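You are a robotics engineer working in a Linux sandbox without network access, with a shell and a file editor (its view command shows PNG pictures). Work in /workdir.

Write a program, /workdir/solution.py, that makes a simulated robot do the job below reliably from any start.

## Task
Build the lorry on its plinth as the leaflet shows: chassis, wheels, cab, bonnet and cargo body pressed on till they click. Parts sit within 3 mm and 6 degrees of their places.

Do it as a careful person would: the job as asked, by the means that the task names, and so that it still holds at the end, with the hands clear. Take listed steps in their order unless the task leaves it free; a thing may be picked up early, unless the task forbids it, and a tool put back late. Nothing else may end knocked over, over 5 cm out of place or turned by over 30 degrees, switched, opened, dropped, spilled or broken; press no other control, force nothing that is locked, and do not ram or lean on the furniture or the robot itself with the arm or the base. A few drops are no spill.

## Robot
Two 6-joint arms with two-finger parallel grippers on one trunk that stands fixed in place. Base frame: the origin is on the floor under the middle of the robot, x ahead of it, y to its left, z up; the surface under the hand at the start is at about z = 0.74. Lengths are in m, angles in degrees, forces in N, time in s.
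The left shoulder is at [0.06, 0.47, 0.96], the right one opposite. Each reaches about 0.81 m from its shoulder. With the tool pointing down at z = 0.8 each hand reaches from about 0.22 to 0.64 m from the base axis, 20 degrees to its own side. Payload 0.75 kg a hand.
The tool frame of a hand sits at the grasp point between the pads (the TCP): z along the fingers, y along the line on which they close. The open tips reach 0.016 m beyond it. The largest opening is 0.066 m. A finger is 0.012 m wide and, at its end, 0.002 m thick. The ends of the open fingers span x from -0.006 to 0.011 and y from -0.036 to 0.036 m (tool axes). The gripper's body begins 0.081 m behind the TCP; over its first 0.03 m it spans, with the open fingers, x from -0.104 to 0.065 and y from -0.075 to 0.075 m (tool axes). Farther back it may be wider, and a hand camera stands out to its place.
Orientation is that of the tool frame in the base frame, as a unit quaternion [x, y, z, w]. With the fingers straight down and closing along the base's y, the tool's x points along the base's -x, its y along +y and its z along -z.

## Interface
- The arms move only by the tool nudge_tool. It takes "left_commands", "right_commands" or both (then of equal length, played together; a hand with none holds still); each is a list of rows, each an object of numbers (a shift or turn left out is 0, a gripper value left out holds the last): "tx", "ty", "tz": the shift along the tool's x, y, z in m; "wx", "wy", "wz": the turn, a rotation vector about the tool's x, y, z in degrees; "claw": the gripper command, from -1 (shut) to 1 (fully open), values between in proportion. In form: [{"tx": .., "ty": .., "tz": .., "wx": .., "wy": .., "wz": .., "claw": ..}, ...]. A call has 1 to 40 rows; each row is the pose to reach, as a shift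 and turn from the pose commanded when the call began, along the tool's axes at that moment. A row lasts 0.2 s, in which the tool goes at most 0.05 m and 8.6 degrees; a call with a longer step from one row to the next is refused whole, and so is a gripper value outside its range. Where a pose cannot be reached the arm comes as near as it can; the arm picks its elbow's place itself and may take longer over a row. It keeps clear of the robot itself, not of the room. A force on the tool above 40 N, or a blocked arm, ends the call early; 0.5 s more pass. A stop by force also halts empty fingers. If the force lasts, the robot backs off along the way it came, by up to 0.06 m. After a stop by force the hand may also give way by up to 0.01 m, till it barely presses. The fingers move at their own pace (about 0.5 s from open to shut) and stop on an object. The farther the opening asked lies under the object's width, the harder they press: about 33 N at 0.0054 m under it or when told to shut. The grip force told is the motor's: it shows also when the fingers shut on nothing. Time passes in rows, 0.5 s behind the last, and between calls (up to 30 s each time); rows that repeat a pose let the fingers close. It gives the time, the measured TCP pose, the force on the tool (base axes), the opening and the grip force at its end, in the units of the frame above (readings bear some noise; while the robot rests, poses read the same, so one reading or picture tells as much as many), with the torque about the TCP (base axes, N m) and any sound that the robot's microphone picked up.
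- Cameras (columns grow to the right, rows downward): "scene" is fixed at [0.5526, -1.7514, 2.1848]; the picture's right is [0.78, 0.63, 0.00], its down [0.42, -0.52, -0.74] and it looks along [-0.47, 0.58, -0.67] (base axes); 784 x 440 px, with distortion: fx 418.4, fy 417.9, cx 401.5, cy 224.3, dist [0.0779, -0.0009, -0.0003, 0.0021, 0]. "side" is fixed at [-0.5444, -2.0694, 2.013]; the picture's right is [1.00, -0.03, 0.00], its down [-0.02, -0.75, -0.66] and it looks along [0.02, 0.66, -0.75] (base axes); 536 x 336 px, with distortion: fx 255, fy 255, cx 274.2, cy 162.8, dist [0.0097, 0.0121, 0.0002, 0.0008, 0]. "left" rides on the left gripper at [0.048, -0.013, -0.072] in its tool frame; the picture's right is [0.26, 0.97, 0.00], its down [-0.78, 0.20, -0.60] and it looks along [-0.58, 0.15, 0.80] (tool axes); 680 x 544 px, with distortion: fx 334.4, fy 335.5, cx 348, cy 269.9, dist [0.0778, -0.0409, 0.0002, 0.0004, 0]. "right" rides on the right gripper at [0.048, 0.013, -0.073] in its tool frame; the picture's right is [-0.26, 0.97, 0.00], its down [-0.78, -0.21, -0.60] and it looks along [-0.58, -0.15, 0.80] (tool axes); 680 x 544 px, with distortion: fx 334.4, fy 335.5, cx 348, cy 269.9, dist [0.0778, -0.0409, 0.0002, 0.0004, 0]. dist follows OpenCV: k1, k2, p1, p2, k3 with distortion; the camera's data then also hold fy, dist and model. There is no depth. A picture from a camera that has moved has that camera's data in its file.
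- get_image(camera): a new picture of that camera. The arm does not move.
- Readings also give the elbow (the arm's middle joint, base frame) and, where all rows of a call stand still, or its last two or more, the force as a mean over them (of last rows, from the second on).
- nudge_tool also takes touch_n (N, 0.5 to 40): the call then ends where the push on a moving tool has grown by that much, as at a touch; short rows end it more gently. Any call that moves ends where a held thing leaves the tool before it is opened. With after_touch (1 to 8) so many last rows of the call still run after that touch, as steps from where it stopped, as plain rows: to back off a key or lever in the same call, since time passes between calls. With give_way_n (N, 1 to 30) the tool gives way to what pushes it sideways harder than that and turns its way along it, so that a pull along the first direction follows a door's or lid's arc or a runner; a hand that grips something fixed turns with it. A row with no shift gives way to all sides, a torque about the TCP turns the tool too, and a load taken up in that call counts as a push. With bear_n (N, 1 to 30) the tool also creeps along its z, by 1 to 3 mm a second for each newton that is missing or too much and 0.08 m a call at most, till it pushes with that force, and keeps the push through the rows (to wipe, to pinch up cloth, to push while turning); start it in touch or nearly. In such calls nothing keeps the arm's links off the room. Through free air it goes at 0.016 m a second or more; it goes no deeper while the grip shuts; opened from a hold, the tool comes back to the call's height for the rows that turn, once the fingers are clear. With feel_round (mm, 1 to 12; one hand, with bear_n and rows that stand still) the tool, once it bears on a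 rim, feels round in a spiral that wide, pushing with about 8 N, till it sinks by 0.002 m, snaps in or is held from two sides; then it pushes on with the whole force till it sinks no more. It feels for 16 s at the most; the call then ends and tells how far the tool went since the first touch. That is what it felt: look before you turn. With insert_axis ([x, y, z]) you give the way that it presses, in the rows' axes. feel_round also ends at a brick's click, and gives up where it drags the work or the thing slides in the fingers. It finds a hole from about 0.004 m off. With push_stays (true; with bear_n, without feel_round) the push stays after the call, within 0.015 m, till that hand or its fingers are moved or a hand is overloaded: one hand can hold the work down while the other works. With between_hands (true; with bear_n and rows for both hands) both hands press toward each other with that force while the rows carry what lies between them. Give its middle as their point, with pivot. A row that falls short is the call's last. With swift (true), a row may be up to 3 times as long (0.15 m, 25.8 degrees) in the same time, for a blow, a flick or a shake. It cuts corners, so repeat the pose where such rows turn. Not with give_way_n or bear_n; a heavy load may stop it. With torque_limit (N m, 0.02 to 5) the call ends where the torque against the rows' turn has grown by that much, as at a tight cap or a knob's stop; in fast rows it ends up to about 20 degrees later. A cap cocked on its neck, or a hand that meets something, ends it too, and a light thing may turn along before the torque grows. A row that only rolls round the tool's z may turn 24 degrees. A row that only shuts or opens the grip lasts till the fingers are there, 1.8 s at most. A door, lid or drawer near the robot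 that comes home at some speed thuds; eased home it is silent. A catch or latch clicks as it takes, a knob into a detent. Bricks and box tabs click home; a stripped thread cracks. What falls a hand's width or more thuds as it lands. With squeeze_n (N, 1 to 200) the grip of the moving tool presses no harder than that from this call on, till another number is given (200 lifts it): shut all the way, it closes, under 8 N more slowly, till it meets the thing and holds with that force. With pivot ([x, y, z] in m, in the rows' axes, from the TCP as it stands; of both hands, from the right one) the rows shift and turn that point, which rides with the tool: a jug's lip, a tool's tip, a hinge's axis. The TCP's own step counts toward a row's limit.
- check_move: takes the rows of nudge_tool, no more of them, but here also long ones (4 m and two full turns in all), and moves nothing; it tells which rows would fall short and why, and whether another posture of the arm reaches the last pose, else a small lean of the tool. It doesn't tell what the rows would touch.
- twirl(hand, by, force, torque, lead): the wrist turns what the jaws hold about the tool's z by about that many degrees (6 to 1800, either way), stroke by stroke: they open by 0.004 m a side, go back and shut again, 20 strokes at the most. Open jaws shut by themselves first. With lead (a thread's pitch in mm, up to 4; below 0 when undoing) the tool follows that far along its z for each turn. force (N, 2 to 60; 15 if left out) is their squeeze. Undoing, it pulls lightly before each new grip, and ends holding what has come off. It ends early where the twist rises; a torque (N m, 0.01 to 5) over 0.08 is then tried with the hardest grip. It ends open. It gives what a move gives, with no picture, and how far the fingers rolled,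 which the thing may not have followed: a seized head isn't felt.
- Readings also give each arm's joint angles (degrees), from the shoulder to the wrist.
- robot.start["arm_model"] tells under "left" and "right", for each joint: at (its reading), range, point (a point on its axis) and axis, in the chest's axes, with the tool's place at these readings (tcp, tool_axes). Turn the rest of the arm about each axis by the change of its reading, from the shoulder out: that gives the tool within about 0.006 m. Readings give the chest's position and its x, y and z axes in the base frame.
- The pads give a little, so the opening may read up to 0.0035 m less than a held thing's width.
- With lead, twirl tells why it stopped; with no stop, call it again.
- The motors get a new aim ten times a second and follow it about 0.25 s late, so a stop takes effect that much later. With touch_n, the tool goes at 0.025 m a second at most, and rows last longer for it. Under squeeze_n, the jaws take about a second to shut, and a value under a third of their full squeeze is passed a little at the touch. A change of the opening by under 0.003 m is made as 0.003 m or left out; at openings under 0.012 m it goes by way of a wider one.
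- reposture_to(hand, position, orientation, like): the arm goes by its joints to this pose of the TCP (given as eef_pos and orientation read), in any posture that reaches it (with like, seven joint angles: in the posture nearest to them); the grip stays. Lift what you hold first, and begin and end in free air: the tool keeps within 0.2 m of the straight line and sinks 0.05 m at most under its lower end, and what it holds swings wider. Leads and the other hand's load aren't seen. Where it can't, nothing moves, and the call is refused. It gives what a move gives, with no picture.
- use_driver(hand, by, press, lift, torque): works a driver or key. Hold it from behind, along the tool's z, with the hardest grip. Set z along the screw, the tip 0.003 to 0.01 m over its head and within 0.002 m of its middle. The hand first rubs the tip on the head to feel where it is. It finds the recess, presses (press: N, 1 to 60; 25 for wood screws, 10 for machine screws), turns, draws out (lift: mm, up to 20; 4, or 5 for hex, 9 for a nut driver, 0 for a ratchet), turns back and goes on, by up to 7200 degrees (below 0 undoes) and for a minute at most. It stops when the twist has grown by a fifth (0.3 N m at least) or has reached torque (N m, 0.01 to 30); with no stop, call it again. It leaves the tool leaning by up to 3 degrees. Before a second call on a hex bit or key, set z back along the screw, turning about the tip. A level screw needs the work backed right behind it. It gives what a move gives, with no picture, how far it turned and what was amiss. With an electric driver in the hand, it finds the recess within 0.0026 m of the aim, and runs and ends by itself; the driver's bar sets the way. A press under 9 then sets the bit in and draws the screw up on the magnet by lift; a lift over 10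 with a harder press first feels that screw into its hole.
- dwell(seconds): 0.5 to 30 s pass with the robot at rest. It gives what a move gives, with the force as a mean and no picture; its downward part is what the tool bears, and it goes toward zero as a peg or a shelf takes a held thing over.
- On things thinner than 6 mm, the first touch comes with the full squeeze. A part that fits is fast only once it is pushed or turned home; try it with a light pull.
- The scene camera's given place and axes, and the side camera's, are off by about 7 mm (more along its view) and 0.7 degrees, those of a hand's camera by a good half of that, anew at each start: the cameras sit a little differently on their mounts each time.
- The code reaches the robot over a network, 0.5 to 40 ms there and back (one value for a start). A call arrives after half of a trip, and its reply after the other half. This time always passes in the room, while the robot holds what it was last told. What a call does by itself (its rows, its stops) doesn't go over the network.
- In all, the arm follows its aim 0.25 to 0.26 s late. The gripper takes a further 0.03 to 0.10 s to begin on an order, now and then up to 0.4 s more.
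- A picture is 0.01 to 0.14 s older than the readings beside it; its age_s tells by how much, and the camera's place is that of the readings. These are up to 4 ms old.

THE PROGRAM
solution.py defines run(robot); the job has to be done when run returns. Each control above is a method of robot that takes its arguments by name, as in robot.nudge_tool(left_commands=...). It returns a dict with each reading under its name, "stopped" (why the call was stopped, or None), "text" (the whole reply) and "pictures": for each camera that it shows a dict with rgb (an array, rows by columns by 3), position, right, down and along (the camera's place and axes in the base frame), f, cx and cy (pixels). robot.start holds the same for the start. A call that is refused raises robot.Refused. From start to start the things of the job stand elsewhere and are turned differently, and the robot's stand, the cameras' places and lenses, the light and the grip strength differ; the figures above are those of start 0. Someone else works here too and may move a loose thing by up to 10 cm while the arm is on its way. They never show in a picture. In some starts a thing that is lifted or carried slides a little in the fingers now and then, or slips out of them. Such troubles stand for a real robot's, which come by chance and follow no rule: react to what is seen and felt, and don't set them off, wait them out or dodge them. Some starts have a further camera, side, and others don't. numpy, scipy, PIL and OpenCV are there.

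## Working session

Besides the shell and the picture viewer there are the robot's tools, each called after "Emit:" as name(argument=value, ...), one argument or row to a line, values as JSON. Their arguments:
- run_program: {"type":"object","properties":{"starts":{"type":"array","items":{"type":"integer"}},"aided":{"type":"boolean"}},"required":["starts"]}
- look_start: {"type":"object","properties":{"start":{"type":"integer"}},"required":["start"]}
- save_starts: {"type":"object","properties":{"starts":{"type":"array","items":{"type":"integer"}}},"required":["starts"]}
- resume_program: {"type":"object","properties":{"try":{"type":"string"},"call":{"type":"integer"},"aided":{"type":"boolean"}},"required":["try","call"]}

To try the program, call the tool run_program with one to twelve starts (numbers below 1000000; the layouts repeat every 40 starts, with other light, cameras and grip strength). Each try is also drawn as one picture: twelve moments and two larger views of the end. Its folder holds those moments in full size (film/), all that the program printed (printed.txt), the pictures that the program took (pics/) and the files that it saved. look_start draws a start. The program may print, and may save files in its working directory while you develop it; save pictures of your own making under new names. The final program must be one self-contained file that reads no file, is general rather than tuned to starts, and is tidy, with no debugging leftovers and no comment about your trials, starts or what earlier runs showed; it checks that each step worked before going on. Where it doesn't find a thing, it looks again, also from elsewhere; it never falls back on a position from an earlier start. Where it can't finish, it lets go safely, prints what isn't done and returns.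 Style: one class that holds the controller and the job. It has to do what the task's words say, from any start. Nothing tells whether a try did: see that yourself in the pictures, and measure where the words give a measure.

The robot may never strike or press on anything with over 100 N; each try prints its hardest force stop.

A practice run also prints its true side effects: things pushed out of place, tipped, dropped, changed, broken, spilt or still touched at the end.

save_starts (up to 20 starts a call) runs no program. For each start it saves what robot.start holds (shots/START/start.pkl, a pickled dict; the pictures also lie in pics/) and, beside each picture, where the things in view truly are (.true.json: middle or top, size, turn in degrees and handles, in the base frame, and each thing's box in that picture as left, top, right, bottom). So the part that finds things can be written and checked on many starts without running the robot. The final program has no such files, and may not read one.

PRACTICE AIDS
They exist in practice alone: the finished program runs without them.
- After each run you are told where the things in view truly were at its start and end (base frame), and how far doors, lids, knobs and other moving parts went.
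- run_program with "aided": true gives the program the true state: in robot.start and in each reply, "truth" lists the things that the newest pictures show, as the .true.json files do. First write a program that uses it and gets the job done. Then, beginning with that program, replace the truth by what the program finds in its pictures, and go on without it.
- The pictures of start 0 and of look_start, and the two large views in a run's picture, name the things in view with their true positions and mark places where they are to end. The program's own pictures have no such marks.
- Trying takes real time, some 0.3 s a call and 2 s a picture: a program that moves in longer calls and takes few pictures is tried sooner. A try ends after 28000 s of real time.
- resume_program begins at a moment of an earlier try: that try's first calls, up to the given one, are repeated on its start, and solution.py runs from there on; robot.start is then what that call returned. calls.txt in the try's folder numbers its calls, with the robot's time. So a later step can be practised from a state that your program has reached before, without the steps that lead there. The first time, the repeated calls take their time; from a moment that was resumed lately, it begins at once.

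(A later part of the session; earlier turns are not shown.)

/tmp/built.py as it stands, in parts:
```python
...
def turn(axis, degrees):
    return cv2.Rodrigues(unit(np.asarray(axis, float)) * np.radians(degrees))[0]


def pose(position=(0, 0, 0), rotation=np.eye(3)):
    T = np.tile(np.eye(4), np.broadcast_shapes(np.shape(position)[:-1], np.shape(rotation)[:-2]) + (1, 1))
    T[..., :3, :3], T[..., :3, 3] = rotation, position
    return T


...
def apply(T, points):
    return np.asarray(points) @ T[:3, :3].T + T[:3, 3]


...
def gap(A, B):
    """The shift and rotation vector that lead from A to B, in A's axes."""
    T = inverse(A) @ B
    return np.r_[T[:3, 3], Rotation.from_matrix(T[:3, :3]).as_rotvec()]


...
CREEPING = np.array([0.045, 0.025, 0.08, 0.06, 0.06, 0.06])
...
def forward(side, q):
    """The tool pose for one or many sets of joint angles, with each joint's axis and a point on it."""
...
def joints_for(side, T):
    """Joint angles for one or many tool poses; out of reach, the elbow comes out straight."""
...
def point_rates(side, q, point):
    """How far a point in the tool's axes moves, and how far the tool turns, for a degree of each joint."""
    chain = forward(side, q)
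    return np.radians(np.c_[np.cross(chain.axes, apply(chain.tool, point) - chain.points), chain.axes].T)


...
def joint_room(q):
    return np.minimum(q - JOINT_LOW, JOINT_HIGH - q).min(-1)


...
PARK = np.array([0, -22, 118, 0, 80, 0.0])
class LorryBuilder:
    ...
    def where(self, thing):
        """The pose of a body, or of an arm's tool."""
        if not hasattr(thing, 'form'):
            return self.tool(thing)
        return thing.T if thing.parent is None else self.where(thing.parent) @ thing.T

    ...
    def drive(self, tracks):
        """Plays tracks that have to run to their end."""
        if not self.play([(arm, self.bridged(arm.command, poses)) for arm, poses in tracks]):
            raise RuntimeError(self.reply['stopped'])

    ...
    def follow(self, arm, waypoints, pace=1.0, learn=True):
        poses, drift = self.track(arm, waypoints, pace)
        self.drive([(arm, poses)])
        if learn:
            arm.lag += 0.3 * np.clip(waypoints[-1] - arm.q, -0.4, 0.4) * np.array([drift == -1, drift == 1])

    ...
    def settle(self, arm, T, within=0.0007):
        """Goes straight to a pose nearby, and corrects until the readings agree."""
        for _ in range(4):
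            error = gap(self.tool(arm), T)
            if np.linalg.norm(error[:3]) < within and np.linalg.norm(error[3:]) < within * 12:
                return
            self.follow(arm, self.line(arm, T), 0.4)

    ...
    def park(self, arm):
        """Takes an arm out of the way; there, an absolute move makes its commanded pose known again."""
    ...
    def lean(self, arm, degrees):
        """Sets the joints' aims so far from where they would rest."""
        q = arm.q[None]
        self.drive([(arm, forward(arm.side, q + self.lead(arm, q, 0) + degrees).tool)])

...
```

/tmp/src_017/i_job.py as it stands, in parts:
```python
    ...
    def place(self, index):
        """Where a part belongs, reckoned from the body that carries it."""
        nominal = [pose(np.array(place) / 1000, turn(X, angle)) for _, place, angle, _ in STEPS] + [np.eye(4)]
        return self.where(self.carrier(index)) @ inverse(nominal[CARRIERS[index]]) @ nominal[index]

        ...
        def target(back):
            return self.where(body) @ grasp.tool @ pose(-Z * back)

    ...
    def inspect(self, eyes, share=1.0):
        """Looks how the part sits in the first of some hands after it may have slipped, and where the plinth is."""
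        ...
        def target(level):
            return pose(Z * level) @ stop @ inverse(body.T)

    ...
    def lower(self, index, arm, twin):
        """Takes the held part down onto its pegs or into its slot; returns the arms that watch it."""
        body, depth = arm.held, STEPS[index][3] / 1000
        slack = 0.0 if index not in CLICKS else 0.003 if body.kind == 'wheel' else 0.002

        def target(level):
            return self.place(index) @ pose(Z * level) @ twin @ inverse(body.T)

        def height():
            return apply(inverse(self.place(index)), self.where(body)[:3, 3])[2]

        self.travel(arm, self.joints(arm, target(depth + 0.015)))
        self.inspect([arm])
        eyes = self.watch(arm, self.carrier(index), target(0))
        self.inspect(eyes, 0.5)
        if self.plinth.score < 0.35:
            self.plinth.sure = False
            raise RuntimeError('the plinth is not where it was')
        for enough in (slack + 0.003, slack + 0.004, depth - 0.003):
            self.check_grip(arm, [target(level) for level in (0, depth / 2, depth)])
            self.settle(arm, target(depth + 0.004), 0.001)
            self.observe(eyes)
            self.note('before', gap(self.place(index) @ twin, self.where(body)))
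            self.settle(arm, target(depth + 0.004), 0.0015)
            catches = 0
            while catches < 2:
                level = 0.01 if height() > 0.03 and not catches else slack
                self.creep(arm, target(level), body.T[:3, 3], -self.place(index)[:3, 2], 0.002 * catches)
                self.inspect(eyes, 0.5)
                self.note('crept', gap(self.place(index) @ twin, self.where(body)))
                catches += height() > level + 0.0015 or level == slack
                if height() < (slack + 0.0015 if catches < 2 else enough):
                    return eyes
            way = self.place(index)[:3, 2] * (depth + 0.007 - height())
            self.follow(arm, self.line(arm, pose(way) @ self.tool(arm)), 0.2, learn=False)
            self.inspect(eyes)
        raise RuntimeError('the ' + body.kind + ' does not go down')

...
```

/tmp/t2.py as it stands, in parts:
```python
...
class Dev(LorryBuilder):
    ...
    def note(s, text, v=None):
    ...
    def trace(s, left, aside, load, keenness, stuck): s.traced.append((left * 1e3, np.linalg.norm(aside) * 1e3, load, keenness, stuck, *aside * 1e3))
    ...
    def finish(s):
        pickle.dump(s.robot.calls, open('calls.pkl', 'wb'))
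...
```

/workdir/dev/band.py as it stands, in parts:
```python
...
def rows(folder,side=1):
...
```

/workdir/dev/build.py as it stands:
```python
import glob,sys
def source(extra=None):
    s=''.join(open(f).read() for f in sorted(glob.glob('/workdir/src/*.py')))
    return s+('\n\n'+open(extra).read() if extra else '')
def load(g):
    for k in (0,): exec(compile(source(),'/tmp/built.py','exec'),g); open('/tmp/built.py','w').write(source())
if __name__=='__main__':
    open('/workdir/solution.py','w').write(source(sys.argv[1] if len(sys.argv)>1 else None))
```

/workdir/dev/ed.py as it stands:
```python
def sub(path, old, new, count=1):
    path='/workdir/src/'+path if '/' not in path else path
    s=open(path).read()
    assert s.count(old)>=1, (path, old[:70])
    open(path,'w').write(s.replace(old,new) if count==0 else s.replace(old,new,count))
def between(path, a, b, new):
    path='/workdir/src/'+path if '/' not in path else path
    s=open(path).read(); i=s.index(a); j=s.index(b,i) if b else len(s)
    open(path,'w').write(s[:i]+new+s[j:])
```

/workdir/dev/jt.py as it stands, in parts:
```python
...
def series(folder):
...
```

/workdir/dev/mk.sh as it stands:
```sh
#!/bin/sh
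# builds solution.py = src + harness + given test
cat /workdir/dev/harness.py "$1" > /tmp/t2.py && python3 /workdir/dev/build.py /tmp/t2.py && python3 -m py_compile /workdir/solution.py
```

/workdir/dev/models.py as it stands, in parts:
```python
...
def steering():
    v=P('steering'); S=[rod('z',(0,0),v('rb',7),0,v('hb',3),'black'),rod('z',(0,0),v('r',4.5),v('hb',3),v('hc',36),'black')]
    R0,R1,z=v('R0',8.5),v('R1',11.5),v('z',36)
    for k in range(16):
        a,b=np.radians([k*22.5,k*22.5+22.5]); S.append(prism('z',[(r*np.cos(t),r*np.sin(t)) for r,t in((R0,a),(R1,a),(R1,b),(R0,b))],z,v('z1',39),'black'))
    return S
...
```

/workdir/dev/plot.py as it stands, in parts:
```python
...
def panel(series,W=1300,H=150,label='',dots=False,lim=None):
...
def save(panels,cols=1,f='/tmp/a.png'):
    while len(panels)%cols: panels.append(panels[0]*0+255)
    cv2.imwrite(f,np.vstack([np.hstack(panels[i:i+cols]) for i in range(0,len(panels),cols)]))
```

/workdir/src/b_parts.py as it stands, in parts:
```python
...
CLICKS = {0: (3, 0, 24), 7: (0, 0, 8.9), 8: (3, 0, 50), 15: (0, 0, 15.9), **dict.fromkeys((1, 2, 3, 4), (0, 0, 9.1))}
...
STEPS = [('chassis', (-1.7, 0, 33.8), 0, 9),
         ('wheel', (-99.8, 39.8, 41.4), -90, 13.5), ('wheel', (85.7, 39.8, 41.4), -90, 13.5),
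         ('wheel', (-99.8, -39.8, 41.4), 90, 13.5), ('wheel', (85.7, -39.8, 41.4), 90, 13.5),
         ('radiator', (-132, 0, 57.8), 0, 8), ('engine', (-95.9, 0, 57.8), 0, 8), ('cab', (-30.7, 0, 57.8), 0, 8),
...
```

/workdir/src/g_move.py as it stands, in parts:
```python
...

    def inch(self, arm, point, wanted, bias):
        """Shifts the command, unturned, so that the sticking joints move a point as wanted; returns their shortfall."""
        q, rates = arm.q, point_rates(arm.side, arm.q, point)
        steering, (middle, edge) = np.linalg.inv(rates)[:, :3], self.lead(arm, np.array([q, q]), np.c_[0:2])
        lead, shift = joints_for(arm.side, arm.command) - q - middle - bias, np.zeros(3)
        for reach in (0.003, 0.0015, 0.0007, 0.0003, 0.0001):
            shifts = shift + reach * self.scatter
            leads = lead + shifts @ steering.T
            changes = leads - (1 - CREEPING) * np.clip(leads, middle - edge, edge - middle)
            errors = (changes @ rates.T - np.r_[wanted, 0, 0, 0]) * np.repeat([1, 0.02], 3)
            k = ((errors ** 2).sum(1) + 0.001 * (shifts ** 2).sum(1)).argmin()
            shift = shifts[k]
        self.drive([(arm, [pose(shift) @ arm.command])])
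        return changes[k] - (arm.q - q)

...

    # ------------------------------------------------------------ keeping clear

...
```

View /tmp/a.png

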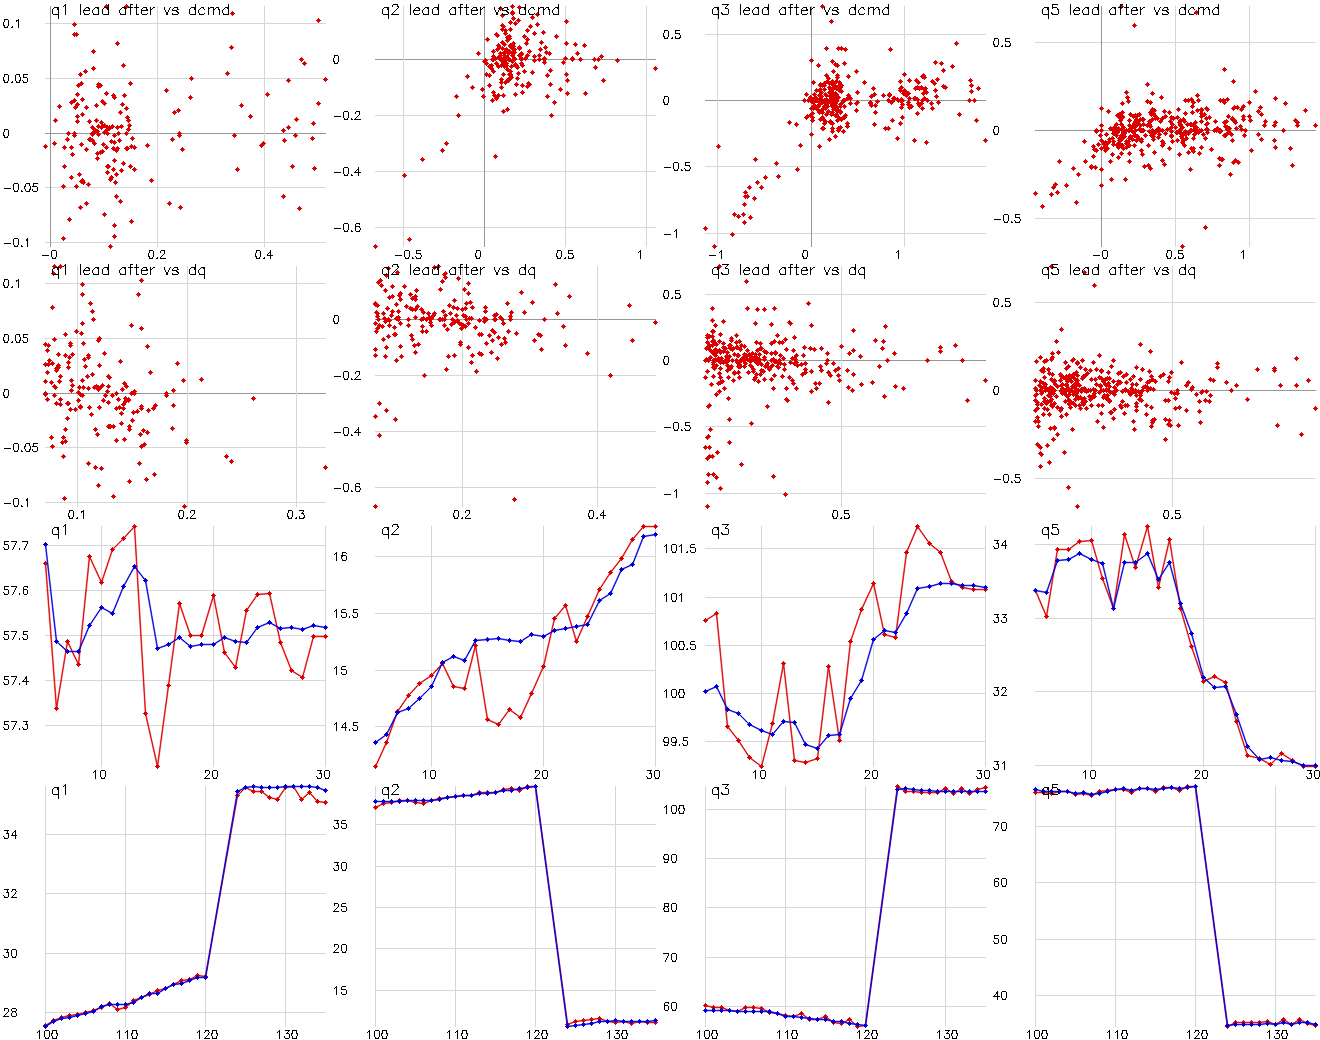

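```bash
cd /workdir/dev; cat > an9.py <<'EOF'
from jt import *
from plot import *
import sys
segs=[]
for folder in ('022_start3','022_start5'):
    A=series(folder); f=open(f'/workdir/runs/{folder}/servo.pkl','rb')
    while True:
        try: t,n,a=pickle.load(f)
        except EOFError: break
        S=[s for s in A if n-len(a)<=s.n<=n]
        q=np.array([s.q for s in S]); d=np.array([s.d for s in S]); c=q+d; p=np.array([s.cmd[:3,3] for s in S])[1:]
        st=np.linalg.inv(point_rates(S[0].side,q[0],np.zeros(3)))[:,:3]/1000
        dq=np.diff(q,axis=0); dc=np.diff(c,axis=0); d=d[1:]; rows=[]
        for j in (0,1,2,4):
            for sg in (1,-1):
                m=(sg*dq[:,j]>0.05)&(sg*dc[:,j]>0)
                if m.sum()>=4:
                    r=d[m,j]-d[m,j].mean(); w=1/[.04,.08,.12,1,.1][j]
                    for k,x in zip(np.flatnonzero(m),r): rows.append(np.r_[x*w,st[j]*w,p[k]*1000,j,k,c[k+1,j]])
        segs.append(np.array(rows))
pickle.dump(segs,open('/tmp/segs.pkl','wb'))
per=1/np.linspace(0.15,3,300); P=[]
for ax in range(3):
    pw=[np.mean([abs((r[:,0]*r[:,1+ax]*np.exp(2j*np.pi*r[:,4+ax]/T)).sum())**2/(r[:,1+ax]**2).sum() for r in segs]) for T in per]
    P.append(panel([(1/per,np.array(pw))],H=150,label='axis %d power vs 1/mm'%ax))
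fr=np.linspace(1,25,400)
for j in (0,1,2,4):
    pw=[np.mean([abs((r[:,0]*np.exp(2j*np.pi*r[:,9]*f)).sum())**2/len(r) for r in [r[r[:,7]==j] for r in segs] if len(r)]) for f in fr]
    P.append(panel([(fr,np.array(pw))],H=150,label='joint %d power vs 1/deg'%(j+1)))
save(P)
# correlation of residuals between joints and from step to step
import collections
for j in (0,1,2,4):
    out=[]
    for i in (0,1,2,4):
        v=[(a[0],b[0]) for r in segs for a in r[r[:,7]==j] for b in r[r[:,7]==i] if b[8]==a[8]+(i==j)]
        out.append('%.2f(%d)'%(np.corrcoef(np.array(v).T)[0,1],len(v)))
    print(j+1,out, 'rms',np.std(np.concatenate([r[r[:,7]==j,0] for r in segs]))*[.04,.08,.12,1,.1][j])
EOF
OMP_NUM_THREADS=1 python3 an9.py
```

```text
1 ['0.35(112)', '-0.09(88)', '0.11(113)', '0.09(151)'] rms 0.040574853097987536
2 ['-0.09(88)', '0.49(113)', '-0.65(125)', '0.28(129)'] rms 0.09291472217448662
3 ['0.11(113)', '-0.65(125)', '0.55(172)', '-0.74(237)'] rms 0.13522037435340958
5 ['0.09(151)', '0.28(129)', '-0.74(237)', '0.58(254)'] rms 0.12194587689198377
```

View /tmp/a.png

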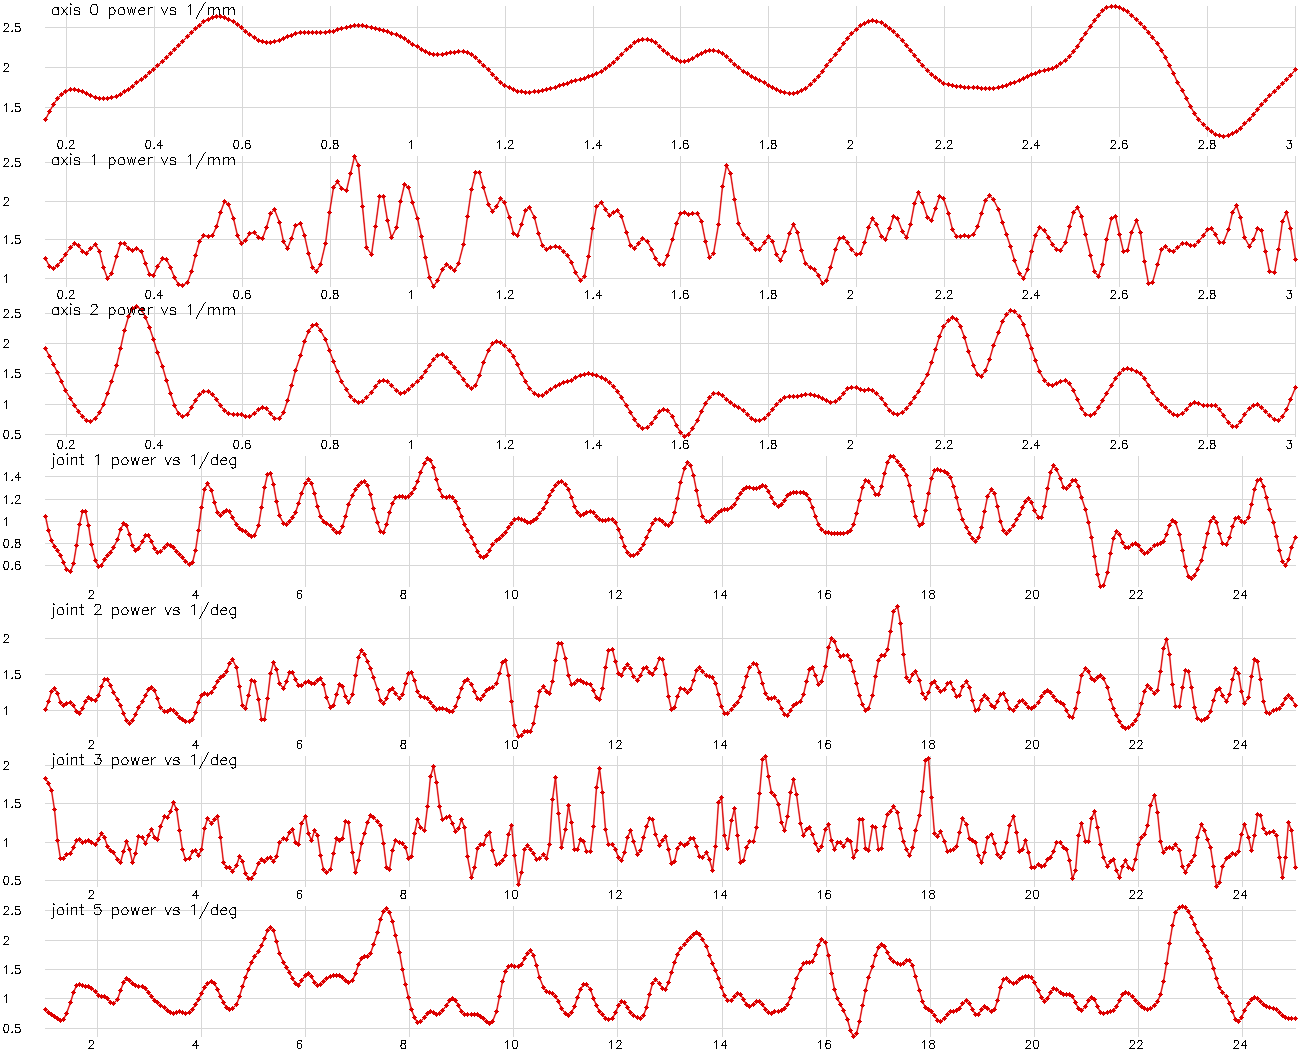

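```bash
cd /workdir/dev; cat t_noise.py; ls ../runs | tail -8; python3 - <<'EOF'
import pickle
c=pickle.load(open('/workdir/runs/022_start5/calls.pkl','rb'))
print(c[100][2]); print(c[100][3]['text'])
EOF
cat > an10.py <<'EOF'
from jt import *
from plot import *
A=[s for s in series(sys.argv[1]) if int(sys.argv[2])<=s.n<=int(sys.argv[3])]
q=np.array([s.q for s in A]); d=np.array([s.d for s in A]); n=np.array([s.n for s in A])
save([panel([(n,d[:,j])],H=170,label='q%d cmd-q'%(j+1)) for j in (0,1,2,4)]+[panel([(n[1:],np.diff(np.array([s.cmd[k,3] for s in A]))*1e3) for k in range(3)],H=170,label='step xyz',lim=(n[0],n[-1],-3,3))])
EOF
OMP_NUM_THREADS=1 python3 an10.py $(ls ../runs | grep 021 | head -1) 0 2000
```

```text
def run(robot):
    b = Dev(robot)
    for arm in b.arms: b.park(arm)
    out = []
    Q = [np.array([10, 45, 58, -16, 50, -23.]), np.array([10, 15, 100, 30, 60, 20.])]
    for arm, q in zip(b.arms, Q): b.follow(arm, [q])
    c = [joints_for(arm.side, arm.command) for arm in b.arms]
    tri = lambda x: 1 - np.abs((x + 1) % 4 - 2)
    for phase in range(8):
        for k in range(1, 41):
            s = tri(k / 10)
            if phase < 5: cs = [x + np.eye(6)[phase] * s * [0.6, 0.8, 0.8, 1, 1][phase] for x in c]
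            else: cs = [joints_for(arm.side, pose(np.eye(3)[phase - 5] * s * 0.006) @ forward(arm.side, x).tool) for arm, x in zip(b.arms, c)]
            b.play([(arm, [forward(arm.side, x).tool]) for arm, x in zip(b.arms, cs)])
            out.append([(x, arm.q.copy(), np.r_[arm.force, b.reply[arm.name + '_ft_torque']]) for arm, x in zip(b.arms, cs)])
    pickle.dump(out, open('noise.pkl', 'wb'))
    b.finish()
017_start7
018_start5
019_start5
020_start13
020_start5
021_start5
022_start3
022_start5
{'left_commands': [{'tx': -0.0032436040321562887, 'ty': -0.00023811483163327374, 'tz': -0.006976145229543929, 'wx': 0.0, 'wy': 0.0, 'wz': 0.0, 'claw': 1.0}]}
time: 96.5
left_eef_pos: [0.5634, 0.2439, 0.9298]
left_orientation: [0.594, 0.781, -0.107, 0.16]
left_force: [-3.0, 1.4, -0.6]
left_ft_torque: [-0.04, -0.11, 0.03]
left_gripper_width: 0.0661
left_grip_force: 0.0
left_joint angles: [17.9, 32.3, 0.0, 70.5, 19.6, 64.7, -63.2]
left_elbow: [0.2609, 0.405, 1.182]
right_eef_pos: [0.3149, -0.4698, 1.0259]
right_orientation: [0.001, 1.0, 0.001, 0.029]
right_force: [0.1, 0.1, 0.6]
right_ft_torque: [0.01, 0.01, -0.03]
right_gripper_width: 0.0661
right_grip_force: 0.1
right_joint angles: [0.0, -21.5, 0.0, 118.3, 0.0, 79.9, 0.1]
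right_elbow: [0.005, -0.4701, 1.261]
left joints allow a turn about the tool's z of: [110.0, -230.0]
chest position: [-0.0001, 0.0, 0.9601]
chest axes: [[1.0, 0.0, 0.0], [0.0, 1.0, 0.0], [0.0, 0.0, 1.0]]
```

View /tmp/a.png

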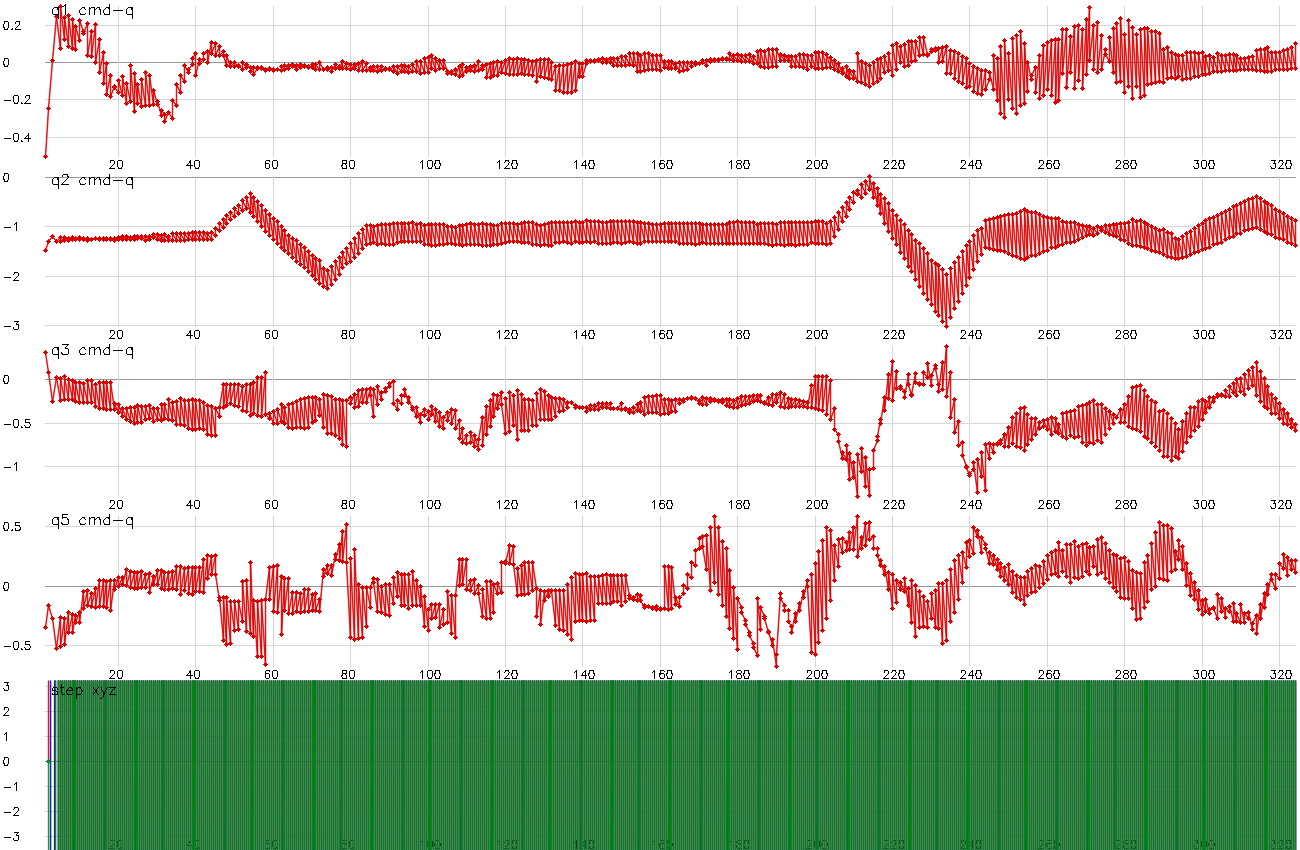

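```bash
cd /workdir/dev; cat > t_servo.py <<'EOF'
STICTION, NIMBLENESS = np.array([0.2, 1.1, 0.25, 0.22, 0.35, 0.25]), np.array([0.5, 1, 0.3, 1, 1, 1])
def servo(b, arm, T, point, way, variant):
    rates = point_rates(arm.side, arm.q, point); inv = np.linalg.inv(rates); steering = inv[:, :3]; heading = steering @ way
    middle, edge = b.lead(arm, np.array([arm.q] * 2), np.c_[0:2]); half = edge - middle
    if variant < 4: b.lean(arm, half * np.clip(heading * 0.03, -0.7, 0.7))
    bias, rows, extra, last, push = np.zeros(6), [], np.zeros(6), arm.q, np.zeros(6)
    for k in range(40):
        tool = b.tool(arm); error = apply(T, point) - apply(tool, point); left = error @ way; aside = error - way * left
        rows.append(np.r_[left, aside, gap(T, tool)[3:]])
        if left < 0: break
        q = arm.q; lateral = np.linalg.norm(aside)
        if variant == 0:
            b.drive([(arm, [pose(aside * 0.6 + way * 0.0008) @ arm.command])])
        elif variant == 1:
            b.drive([(arm, [pose(aside * 1.0 + way * 0.001 * np.clip(1.5 - lateral / 0.001, 0.4, 1)) @ arm.command])])
        elif variant in (2, 3):
            share, cost = (0.75, 0.02) if variant == 2 else (0.85, 0.008)
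            wanted = aside * (0.7 if variant == 2 else 0.5) + way * 0.001 * np.clip(1.5 - lateral / 0.001, 0.4, 1)
            lead, shift = joints_for(arm.side, arm.command) - q - middle - bias, np.zeros(3)
            lead = np.clip(lead, -half * share, half * share)
            for reach in (0.002, 0.001, 0.0005, 0.0002):
                shifts = shift + reach * b.scatter; leads = lead + shifts @ steering.T
                changes = leads - (1 - CREEPING) * np.clip(leads, -half * share, half * share)
                errors = (changes @ rates.T - np.r_[wanted, 0, 0, 0]) * np.repeat([1, 0.04], 3)
                i = ((errors ** 2).sum(1) + cost * (shifts ** 2).sum(1)).argmin(); shift = shifts[i]
            b.drive([(arm, [pose(shift) @ arm.command])]); bias += 0.3 * (changes[i] - (arm.q - q))
        else:
            ahead = 0.0012 * np.clip(1.3 - lateral / 0.0006, 0.1, 1)
            twist = tool[:3, :3] @ gap(tool, T)[3:]; twist = 0.3 * (twist - np.clip(twist, -0.005, 0.005)); scale = np.repeat([1000, 110], 3)
            R = rates * scale[:, None] * NIMBLENESS
            solve = NIMBLENESS[:, None] * np.linalg.solve(R.T @ R + 0.6 * np.eye(6), R.T) * scale
            change, sinking = solve @ np.r_[aside + way * ahead, twist], np.clip(solve[1, :3] @ way / 60, -1, 1)
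            if variant == 4:
                extra = np.where((np.abs(arm.q - last) > 0.07) | (extra * change < 0), 0, extra)
                extra = np.clip(extra + change * [0.4, 0.8, 0.4, 0.4, 0.4, 0.4], -STICTION * 0.4 - 0.3, STICTION * 0.4 + 0.3); last = arm.q
                urge = 0.45 * np.clip(change / 0.05, -1, 1); urge[1] = urge[1] * (1 - abs(sinking)) + 0.8 * sinking
                b.lean(arm, urge * STICTION + extra)
            else:
                # persistent joint aims: integral action, with the aims kept near their bands
                if not k: aims = q + middle + half * np.clip(heading * 0.03, -0.6, 0.6)
                lead = aims - q - middle
                aims = aims + 0.7 * change + 0.35 * (np.clip(change / 0.06, -1, 1) * half * 0.7 - lead) * ((lead * change < 0) | (np.abs(lead) < half * 0.7)) * np.clip(np.abs(change) / 0.06, 0, 1)
                b.drive([(arm, [forward(arm.side, aims).tool])])
    return np.array(rows)
def run(robot):
    b = Dev(robot); out = []
    for arm in b.arms: b.park(arm)
    random = np.random.default_rng(int(abs(robot.start['left_eef_pos'][0] * 1e4 + robot.start['right_eef_pos'][1] * 1e4)))
    P = np.array([0, 0, 0.03])
    for trial in range(4):
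        arm = b.arms[trial // 2]
        if trial == 2: b.follow(b.left, [PARK])
        wheel = trial % 2
        while True:
            az, reach = random.uniform(-55, -25), random.uniform(0.48, 0.62)
            T = pose(np.array([0.06, 0.47 * arm.side, 0.93]) + turn(Z, az * arm.side) @ X * reach, turn(Z, az * arm.side) @ turn(X, random.uniform(-20, 20)) @ turn(Y, 180 - random.uniform(5, 35)) @ turn(Z, random.uniform(-100, 100)))
            if joint_room(joints_for(arm.side, pose(Z * 0.02) @ T)) > 10: break
        way = -Y * arm.side if wheel else -Z
        for variant in range(6):
            b.follow(arm, [joints_for(arm.side, pose(-way * 0.03 + random.normal(size=3) * 0.002) @ T)])
            b.settle(arm, pose(-way * 0.016) @ T, 0.0015)
            out.append((variant, wheel, arm.q, servo(b, arm, T, P, way, variant)))
            pickle.dump(out, open('variants.pkl', 'wb'))
    b.finish()
EOF
cat > an10.py <<'EOF'
import pickle,glob,sys,numpy as np
from plot import *
R=[x for f in sorted(glob.glob(f'/workdir/runs/{sys.argv[1]}_*/variants.pkl')) for x in pickle.load(open(f,'rb'))]
P=[]
for v in sorted({r[0] for r in R}):
    for w in (0,1):
        rs=[r[3] for r in R if r[0]==v and r[1]==w]
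        lat=[np.linalg.norm(r[(r[:,0]<0.012),1:4],axis=1)*1e3 for r in rs]; a=np.concatenate(lat)
        print(v,'wheel' if w else 'down ','median %.2f p75 %.2f p90 %.2f max %.1f calls %.0f unfinished %d turn %.2f'%(*np.percentile(a,[50,75,90,100]),np.mean([len(r) for r in rs]),sum(r[-1,0]>0.001 for r in rs),np.degrees(np.percentile(np.concatenate([np.linalg.norm(r[:,4:],axis=1) for r in rs]),90))))
        P.append(panel([(16-r[:,0]*1e3,np.linalg.norm(r[:,1:4],axis=1)*1e3) for r in rs],W=650,H=170,label='v%d w%d'%(v,w),lim=(-2,17,0,2.5)))
save(P,2)
EOF
cd ..; sh dev/mk.sh dev/t_servo.py
```

```text
(no output)
```

Emit:
run_program(
  starts=[3,5,7],
)

```text
start 3: the program ran to its end; ended at 636 s after 799 calls; force stops 0; side effects: none; picture: runs/023_start3/film.png
truly, at the start (base frame, m): slate plinth middle [0.362, 0.045, 0.768], turned -89.0 degrees; lorry engine middle [0.433, 0.502, 0.763], turned -167.0 degrees; lorry radiator middle [0.265, 0.483, 0.77], turned -7.0 degrees; lorry seat middle [0.443, 0.436, 0.77], turned 100.0 degrees; lorry seat middle [0.392, 0.429, 0.77], turned 152.0 degrees; steering column middle [0.391, 0.288, 0.767], turned 71.0 degrees; lorry windscreen middle [0.5, -0.253, 0.767], turned -90.0 degrees; cab roof middle [0.478, -0.131, 0.756], turned -90.0 degrees; lorry fuel tank middle [0.482, 0.443, 0.763], turned -90.0 degrees; oil drum middle [0.402, -0.144, 0.769], turned 48.0 degrees; oil drum middle [0.42, -0.303, 0.769], turned -130.0 degrees; tailgate middle [0.458, -0.253, 0.761], turned -90.0 degrees; lorry chassis middle [0.365, 0.188, 0.764], turned 91.0 degrees; lorry cab middle [0.478, 0.335, 0.787], turned -90.0 degrees; lorry bonnet middle [0.327, 0.351, 0.773], turned -90.0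 degrees; cargo body middle [0.272, -0.108, 0.772], turned -91.0 degrees
truly, at the end (base frame, m): slate plinth middle [0.362, 0.045, 0.768], turned -89.0 degrees; lorry engine middle [0.433, 0.502, 0.763], turned -167.0 degrees; lorry radiator middle [0.265, 0.483, 0.77], turned -7.0 degrees; lorry seat middle [0.443, 0.436, 0.77], turned 100.0 degrees; lorry seat middle [0.392, 0.429, 0.77], turned 152.0 degrees; steering column middle [0.391, 0.288, 0.767], turned 71.0 degrees; lorry windscreen middle [0.5, -0.253, 0.767], turned -90.0 degrees; cab roof middle [0.478, -0.131, 0.756], turned -90.0 degrees; lorry fuel tank middle [0.482, 0.443, 0.763], turned -90.0 degrees; oil drum middle [0.402, -0.144, 0.769], turned 48.0 degrees; oil drum middle [0.42, -0.303, 0.769], turned -130.0 degrees; tailgate middle [0.458, -0.253, 0.761], turned -90.0 degrees; lorry chassis middle [0.365, 0.188, 0.764], turned 91.0 degrees; lorry cab middle [0.478, 0.335, 0.787], turned -90.0 degrees; lorry bonnet middle [0.327, 0.351, 0.773], turned -90.0 degrees; cargo body middle [0.272, -0.108, 0.772], turned -91.0 degrees

start 5: the program ran to its end; ended at 622 s after 796 calls; force stops 0; side effects: none; picture: runs/023_start5/film.png
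truly, at the start (base frame, m): slate plinth middle [0.4, 0.106, 0.768], turned -94.0 degrees; lorry engine middle [0.267, 0.415, 0.765], turned 78.0 degrees; lorry radiator middle [0.383, 0.549, 0.762], turned 7.0 degrees; lorry seat middle [0.477, 0.524, 0.77], turned -55.0 degrees; lorry seat middle [0.459, 0.432, 0.77], turned -45.0 degrees; steering column middle [0.458, 0.373, 0.767], turned -90.0 degrees; lorry windscreen middle [0.549, -0.204, 0.767], turned -88.0 degrees; cab roof middle [0.522, -0.083, 0.756], turned -88.0 degrees; lorry fuel tank middle [0.532, 0.493, 0.763], turned -90.0 degrees; oil drum middle [0.452, -0.076, 0.769], turned -115.0 degrees; oil drum middle [0.266, -0.22, 0.769], turned 68.0 degrees; tailgate middle [0.507, -0.206, 0.761], turned -88.0 degrees; lorry chassis middle [0.408, 0.267, 0.764], turned -90.0 degrees; lorry cab middle [0.528, 0.385, 0.787], turned -90.0 degrees; lorry bonnet middle [0.377, 0.401, 0.773], turned -90.0 degrees; cargo body middle [0.284, -0.067, 0.772], turned -2.0 degrees
truly, at the end (base frame, m): slate plinth middle [0.4, 0.106, 0.768], turned -94.0 degrees; lorry engine middle [0.267, 0.415, 0.765], turned 78.0 degrees; lorry radiator middle [0.383, 0.549, 0.762], turned 7.0 degrees; lorry seat middle [0.477, 0.524, 0.77], turned -55.0 degrees; lorry seat middle [0.459, 0.432, 0.77], turned -45.0 degrees; steering column middle [0.458, 0.373, 0.767], turned -90.0 degrees; lorry windscreen middle [0.549, -0.204, 0.767], turned -88.0 degrees; cab roof middle [0.522, -0.083, 0.756], turned -88.0 degrees; lorry fuel tank middle [0.532, 0.493, 0.763], turned -90.0 degrees; oil drum middle [0.452, -0.076, 0.769], turned -115.0 degrees; oil drum middle [0.266, -0.22, 0.769], turned 68.0 degrees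; tailgate middle [0.507, -0.206, 0.761], turned -88.0 degrees; lorry chassis middle [0.408, 0.267, 0.764], turned -90.0 degrees; lorry cab middle [0.528, 0.385, 0.787], turned -90.0 degrees; lorry bonnet middle [0.377, 0.401, 0.773], turned -90.0 degrees; cargo body middle [0.284, -0.067, 0.772], turned -2.0 degrees

start 7: the program ran to its end; ended at 641 s after 798 calls; force stops 0; side effects: none; picture: runs/023_start7/film.png
truly, at the start (base frame, m): slate plinth middle [0.415, 0.087, 0.768], turned -90.0 degrees; lorry engine middle [0.273, 0.362, 0.765], turned -15.0 degrees; lorry radiator middle [0.326, 0.531, 0.77], turned 1.0 degrees; lorry seat middle [0.493, 0.522, 0.77], turned 11.0 degrees; lorry seat middle [0.458, 0.445, 0.77], turned -90.0 degrees; steering column middle [0.458, 0.373, 0.767], turned -90.0 degrees; lorry windscreen middle [0.55, -0.203, 0.767], turned -90.0 degrees; cab roof middle [0.528, -0.081, 0.756], turned -90.0 degrees; lorry fuel tank middle [0.532, 0.493, 0.763], turned -90.0 degrees; oil drum middle [0.441, -0.023, 0.769], turned -73.0 degrees; oil drum middle [0.523, -0.33, 0.769], turned 170.0 degrees; tailgate middle [0.508, -0.203, 0.761], turned -90.0 degrees; lorry chassis middle [0.408, 0.267, 0.764], turned -90.0 degrees; lorry cab middle [0.528, 0.385, 0.787], turned -90.0 degrees; lorry bonnet middle [0.377, 0.401, 0.773], turned -90.0 degrees; cargo body middle [0.322, -0.083, 0.772], turned -90.0 degrees
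truly, at the end (base frame, m): slate plinth middle [0.415, 0.087, 0.768], turned -90.0 degrees; lorry engine middle [0.273, 0.362, 0.765], turned -15.0 degrees; lorry radiator middle [0.326, 0.531, 0.77], turned 1.0 degrees; lorry seat middle [0.493, 0.522, 0.77], turned 11.0 degrees; lorry seat middle [0.458, 0.445, 0.77], turned -90.0 degrees; steering column middle [0.458, 0.373, 0.767], turned -90.0 degrees; lorry windscreen middle [0.55, -0.203, 0.767], turned -90.0 degrees; cab roof middle [0.528, -0.081, 0.756], turned -90.0 degrees; lorry fuel tank middle [0.532, 0.493, 0.763], turned -90.0 degrees; oil drum middle [0.441, -0.023, 0.769], turned -73.0 degrees; oil drum middle [0.523, -0.33, 0.769], turned 170.0 degrees; tailgate middle [0.508, -0.203, 0.761], turned -90.0 degrees; lorry chassis middle [0.408, 0.267, 0.764], turned -90.0 degrees; lorry cab middle [0.528, 0.385, 0.787], turned -90.0 degrees; lorry bonnet middle [0.377, 0.401, 0.773], turned -90.0 degrees; cargo body middle [0.322, -0.083, 0.772], turned -90.0 degrees
```

```bash
cd /workdir/dev; python3 an10.py 023
```

```text
0 down  median 0.71 p75 0.88 p90 1.14 max 2.8 calls 25 unfinished 0 turn 0.53
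0 wheel median 0.57 p75 0.82 p90 1.31 max 2.6 calls 23 unfinished 0 turn 0.64
1 down  median 0.66 p75 0.96 p90 1.22 max 1.9 calls 25 unfinished 0 turn 0.56
1 wheel median 1.01 p75 1.51 p90 2.80 max 5.1 calls 28 unfinished 0 turn 0.47
2 down  median 0.55 p75 0.76 p90 1.05 max 1.7 calls 26 unfinished 0 turn 0.50
2 wheel median 0.73 p75 1.08 p90 1.37 max 3.1 calls 27 unfinished 0 turn 0.63
3 down  median 0.38 p75 0.59 p90 0.73 max 1.0 calls 24 unfinished 0 turn 0.44
3 wheel median 0.66 p75 1.04 p90 1.57 max 3.3 calls 27 unfinished 0 turn 0.58
4 down  median 0.50 p75 0.66 p90 0.84 max 1.2 calls 38 unfinished 5 turn 0.66
4 wheel median 0.70 p75 1.28 p90 1.40 max 1.9 calls 40 unfinished 6 turn 0.68
5 down  median 0.39 p75 0.55 p90 0.66 max 0.8 calls 40 unfinished 6 turn 0.50
5 wheel median 0.85 p75 1.12 p90 1.59 max 2.6 calls 40 unfinished 6 turn 0.97
```

View /tmp/a.png

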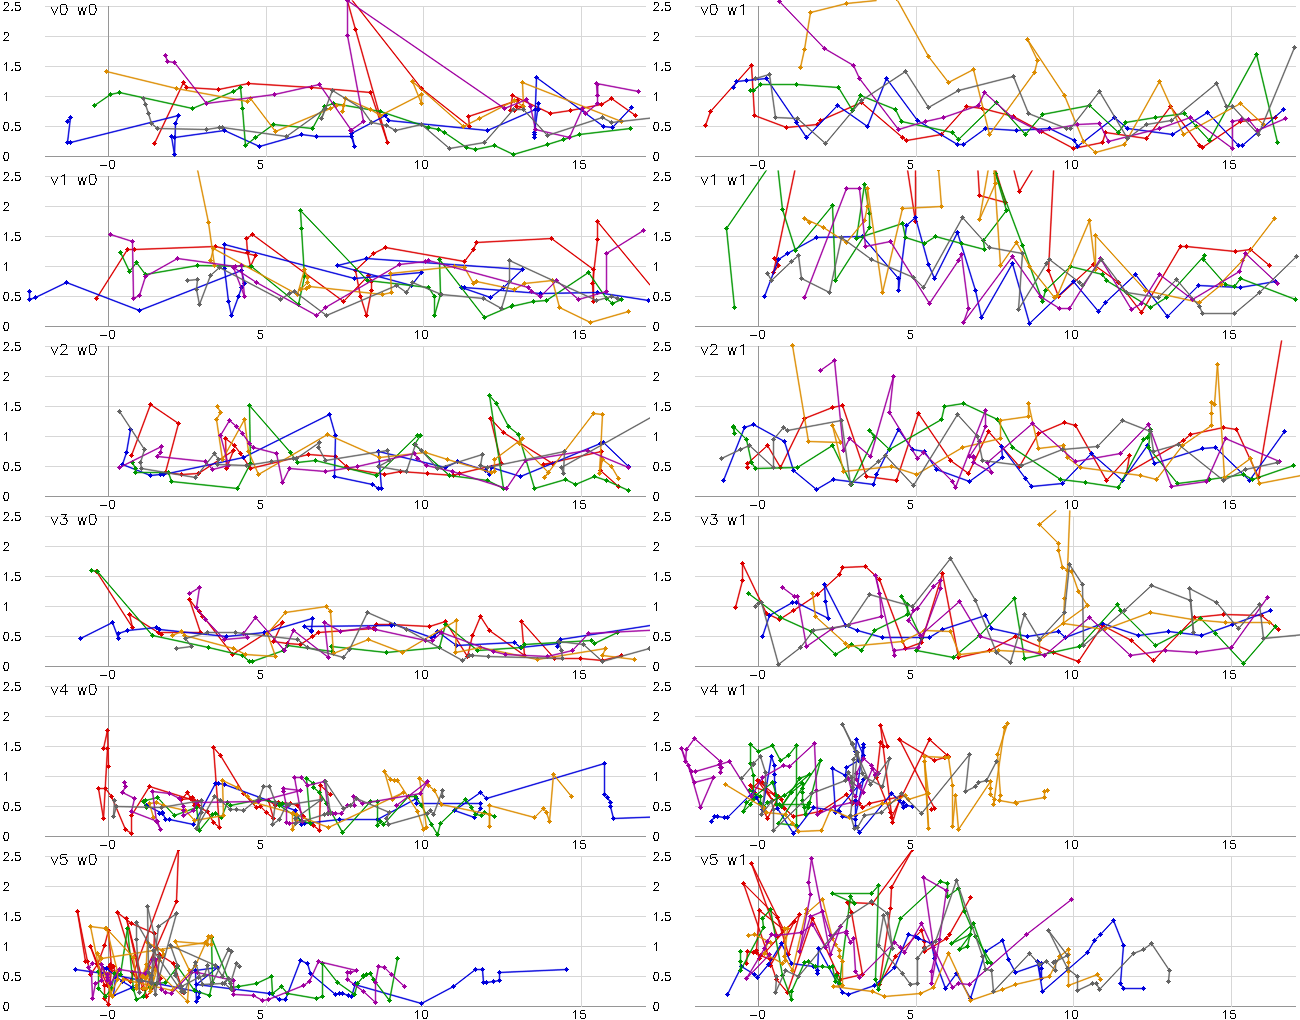

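```bash
cd /workdir/dev; cat > /tmp/e1.py <<'EOF'
from ed import *
between('g_move.py', '    def inch(self', '    # ------------------------------------------------------------ keeping clear', '''    def band(self, arm):
        """The middle and the half width of the leads within which an arm's joints stick."""
        middle, edge = self.lead(arm, np.array([arm.q] * 2), np.c_[0:2])
        return middle, 0.85 * (edge - middle)

    def steer(self, arm, point, wanted, bias):
        """The plain shift of the command that makes the sticking joints move a point as wanted, and their changes."""
        rates, (middle, half) = point_rates(arm.side, arm.q, point), self.band(arm)
        lead, shift = np.clip(joints_for(arm.side, arm.command) - arm.q - middle - bias, -half, half), np.zeros(3)
        for reach in (0.002, 0.001, 0.0005, 0.0002):
            shifts = shift + reach * self.scatter
            leads = lead + shifts @ np.linalg.inv(rates)[:, :3].T
            changes = leads - (1 - CREEPING) * np.clip(leads, -half, half)
            errors = (changes @ rates.T - np.r_[wanted, 0, 0, 0]) * np.repeat([1, 0.04], 3)
            k = ((errors ** 2).sum(1) + 0.01 * (shifts ** 2).sum(1)).argmin()
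            shift = shifts[k]
        return shift, changes[k]

    def creep(self, arm, T, point, way, entry):
        """Edges a point of the tool along a way to where it is at T; where it catches, from entry on, it circles."""
        heading = np.linalg.solve(point_rates(arm.side, arm.q, point), np.r_[way, 0, 0, 0])
        self.lean(arm, self.band(arm)[1] * np.clip(heading * 0.03, -0.8, 0.8))
        across, bias, offset, mark, stuck, free = np.linalg.svd(way[None])[2][1:], 0.0, 0.0, np.inf, 0, 0.0
        for _ in range(160):
            error, q = apply(T, point) - apply(self.tool(arm), point), arm.q
            left, lead, stuck = error @ way, (arm.command - arm.reading)[:3, 3] @ way, stuck + 1
            aside, clear, inside = error - way * left, left > entry + 0.002, left < entry - 0.003
            if left < mark - 0.0007:
                offset = -aside if stuck > 9 and not clear else offset
                free = lead if left > entry or mark > 1 else min(lead, free + 0.001)
                mark, stuck = left, 0
            angle = np.sqrt(5.5 * max(stuck - 7, 0)) * (not clear)
            self.trace(left, aside, (lead - free) * 1000, -arm.force @ way, stuck)
            if left < -0.001 or left < 0.0015 and stuck > 3 or angle > 15 or stuck > 15 and (clear or not entry):
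                break
            aside = aside + offset + np.array([np.cos(angle), np.sin(angle)]) @ across * angle * 0.00013
            ahead = 0.0014 if inside else 0.001 * np.clip(1.5 - np.linalg.norm(aside) / 0.001, 0.4, 1)
            shift, changes = self.steer(arm, point, aside * (0.25 if inside else 0.5) + way * ahead, bias)
            excess = lead + shift @ way - free - (0.007 if clear or inside else 0.003) - 0.0001 * stuck
            self.drive([(arm, [pose(shift - way * max(excess, 0)) @ arm.command])])
            bias = np.clip(bias + 0.3 * (changes - arm.q + q), -0.4, 0.4)
        self.drive([(arm, [pose(way * min(free - lead, 0)) @ arm.command])])

''')
between('i_job.py', '            catches = 0\n', '            way = self.place(index)[:3, 2] * (depth', '''            for level, entry in ((0.01, depth), (slack, 0.006)) if depth > 0.03 else ((slack, depth),):
                self.creep(arm, target(level), body.T[:3, 3], -self.place(index)[:3, 2], entry - level)
                self.inspect(eyes, 0.5)
                self.note('crept', gap(self.place(index) @ twin, self.where(body)))
                if height() > level + 0.006:
                    break
            if height() < enough:
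                return eyes
''')
sub('i_job.py', "slack = 0.0 if index not in CLICKS else 0.003 if body.kind == 'wheel' else 0.002", "slack = 0.002 * (index in CLICKS)")
sub('i_job.py', "for enough in (slack + 0.003, slack + 0.004, depth - 0.003):", "for enough in (slack + 0.0025, slack + 0.0035, depth - 0.003):")
sub('b_parts.py', "39.8, 41.4), -90, 13.5)", "41.1, 41.4), -90, 12.2)", 0)
sub('b_parts.py', "39.8, 41.4), 90, 13.5)", "41.1, 41.4), 90, 12.2)", 0)
EOF
PYTHONPATH=. python3 /tmp/e1.py; cd ..; grep -n -B7 -A3 'SETBACK.*blocked' runs/017_start2/log.txt | cut -c1-260 | head -60
```

```text
723-  #2619 nudge_ l n20 [-202.   279.8 -285.7] F[-1.2  0.3 -0.6] w0.0 g25 
724- 2471 4 wheel: result [1.3 1.9 0.4] score 0.52 click True 
725-        truth: est-true rel. plinth [ 0.  -0.1  0.8] tilt 90 (plinth [ 2.3 -2.   0.2])
726- 2471 5 radiator: plan left 5.4 regrasp False [11.   0.  33.9] [  -0. -135.   -0.]
727-  #2620 nudge_ r n22 [-210.7 -151.  -445.8] F[ 0.9 -0.8  0.2] w63.6 g0 
728-  #2621 nudge_ l n2 [0. 0. 0.] F[0.  0.9 0.1] w52.2 g0 
729-  #2622 nudge_ l n21 [-28.7  88.5 251.5] F[ 1.1  1.3 -0.2] w52.2 g0 the left forearm leant on something, up to 18 N | stops so far: 1 | stopped in row 15 (left hand): the arm was blocked (forearm on something outside); the commanded pose is now the measure
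730: 2480 5 radiator: SETBACK RuntimeError('stopped in row 15 (left hand): the arm was blocked (forearm on something outside); the commanded pose is now the measured one') 
731-    at persist><lambda>>fit>pick>travel>follow>drive
732-  #2624 nudge_ l n10 [  4.5  -0.3 -45.3] F[1.  0.  0.3] w52.2 g0 the left forearm leant on something, up to 39 N | hardest press of base, trunk or arm so far: 35 N | stops so far: 2 | stopped in row 8 (left hand): the arm was blocked; the commanded pose is
733: 2483 5 radiator: SETBACK RuntimeError('stopped in row 8 (left hand): the arm was blocked; the commanded pose is now the measured one') 
734-    at persist>recover>back_off>follow>drive
735-Traceback (most recent call last):
736-  File "solution.py", line 1924, in persist
```

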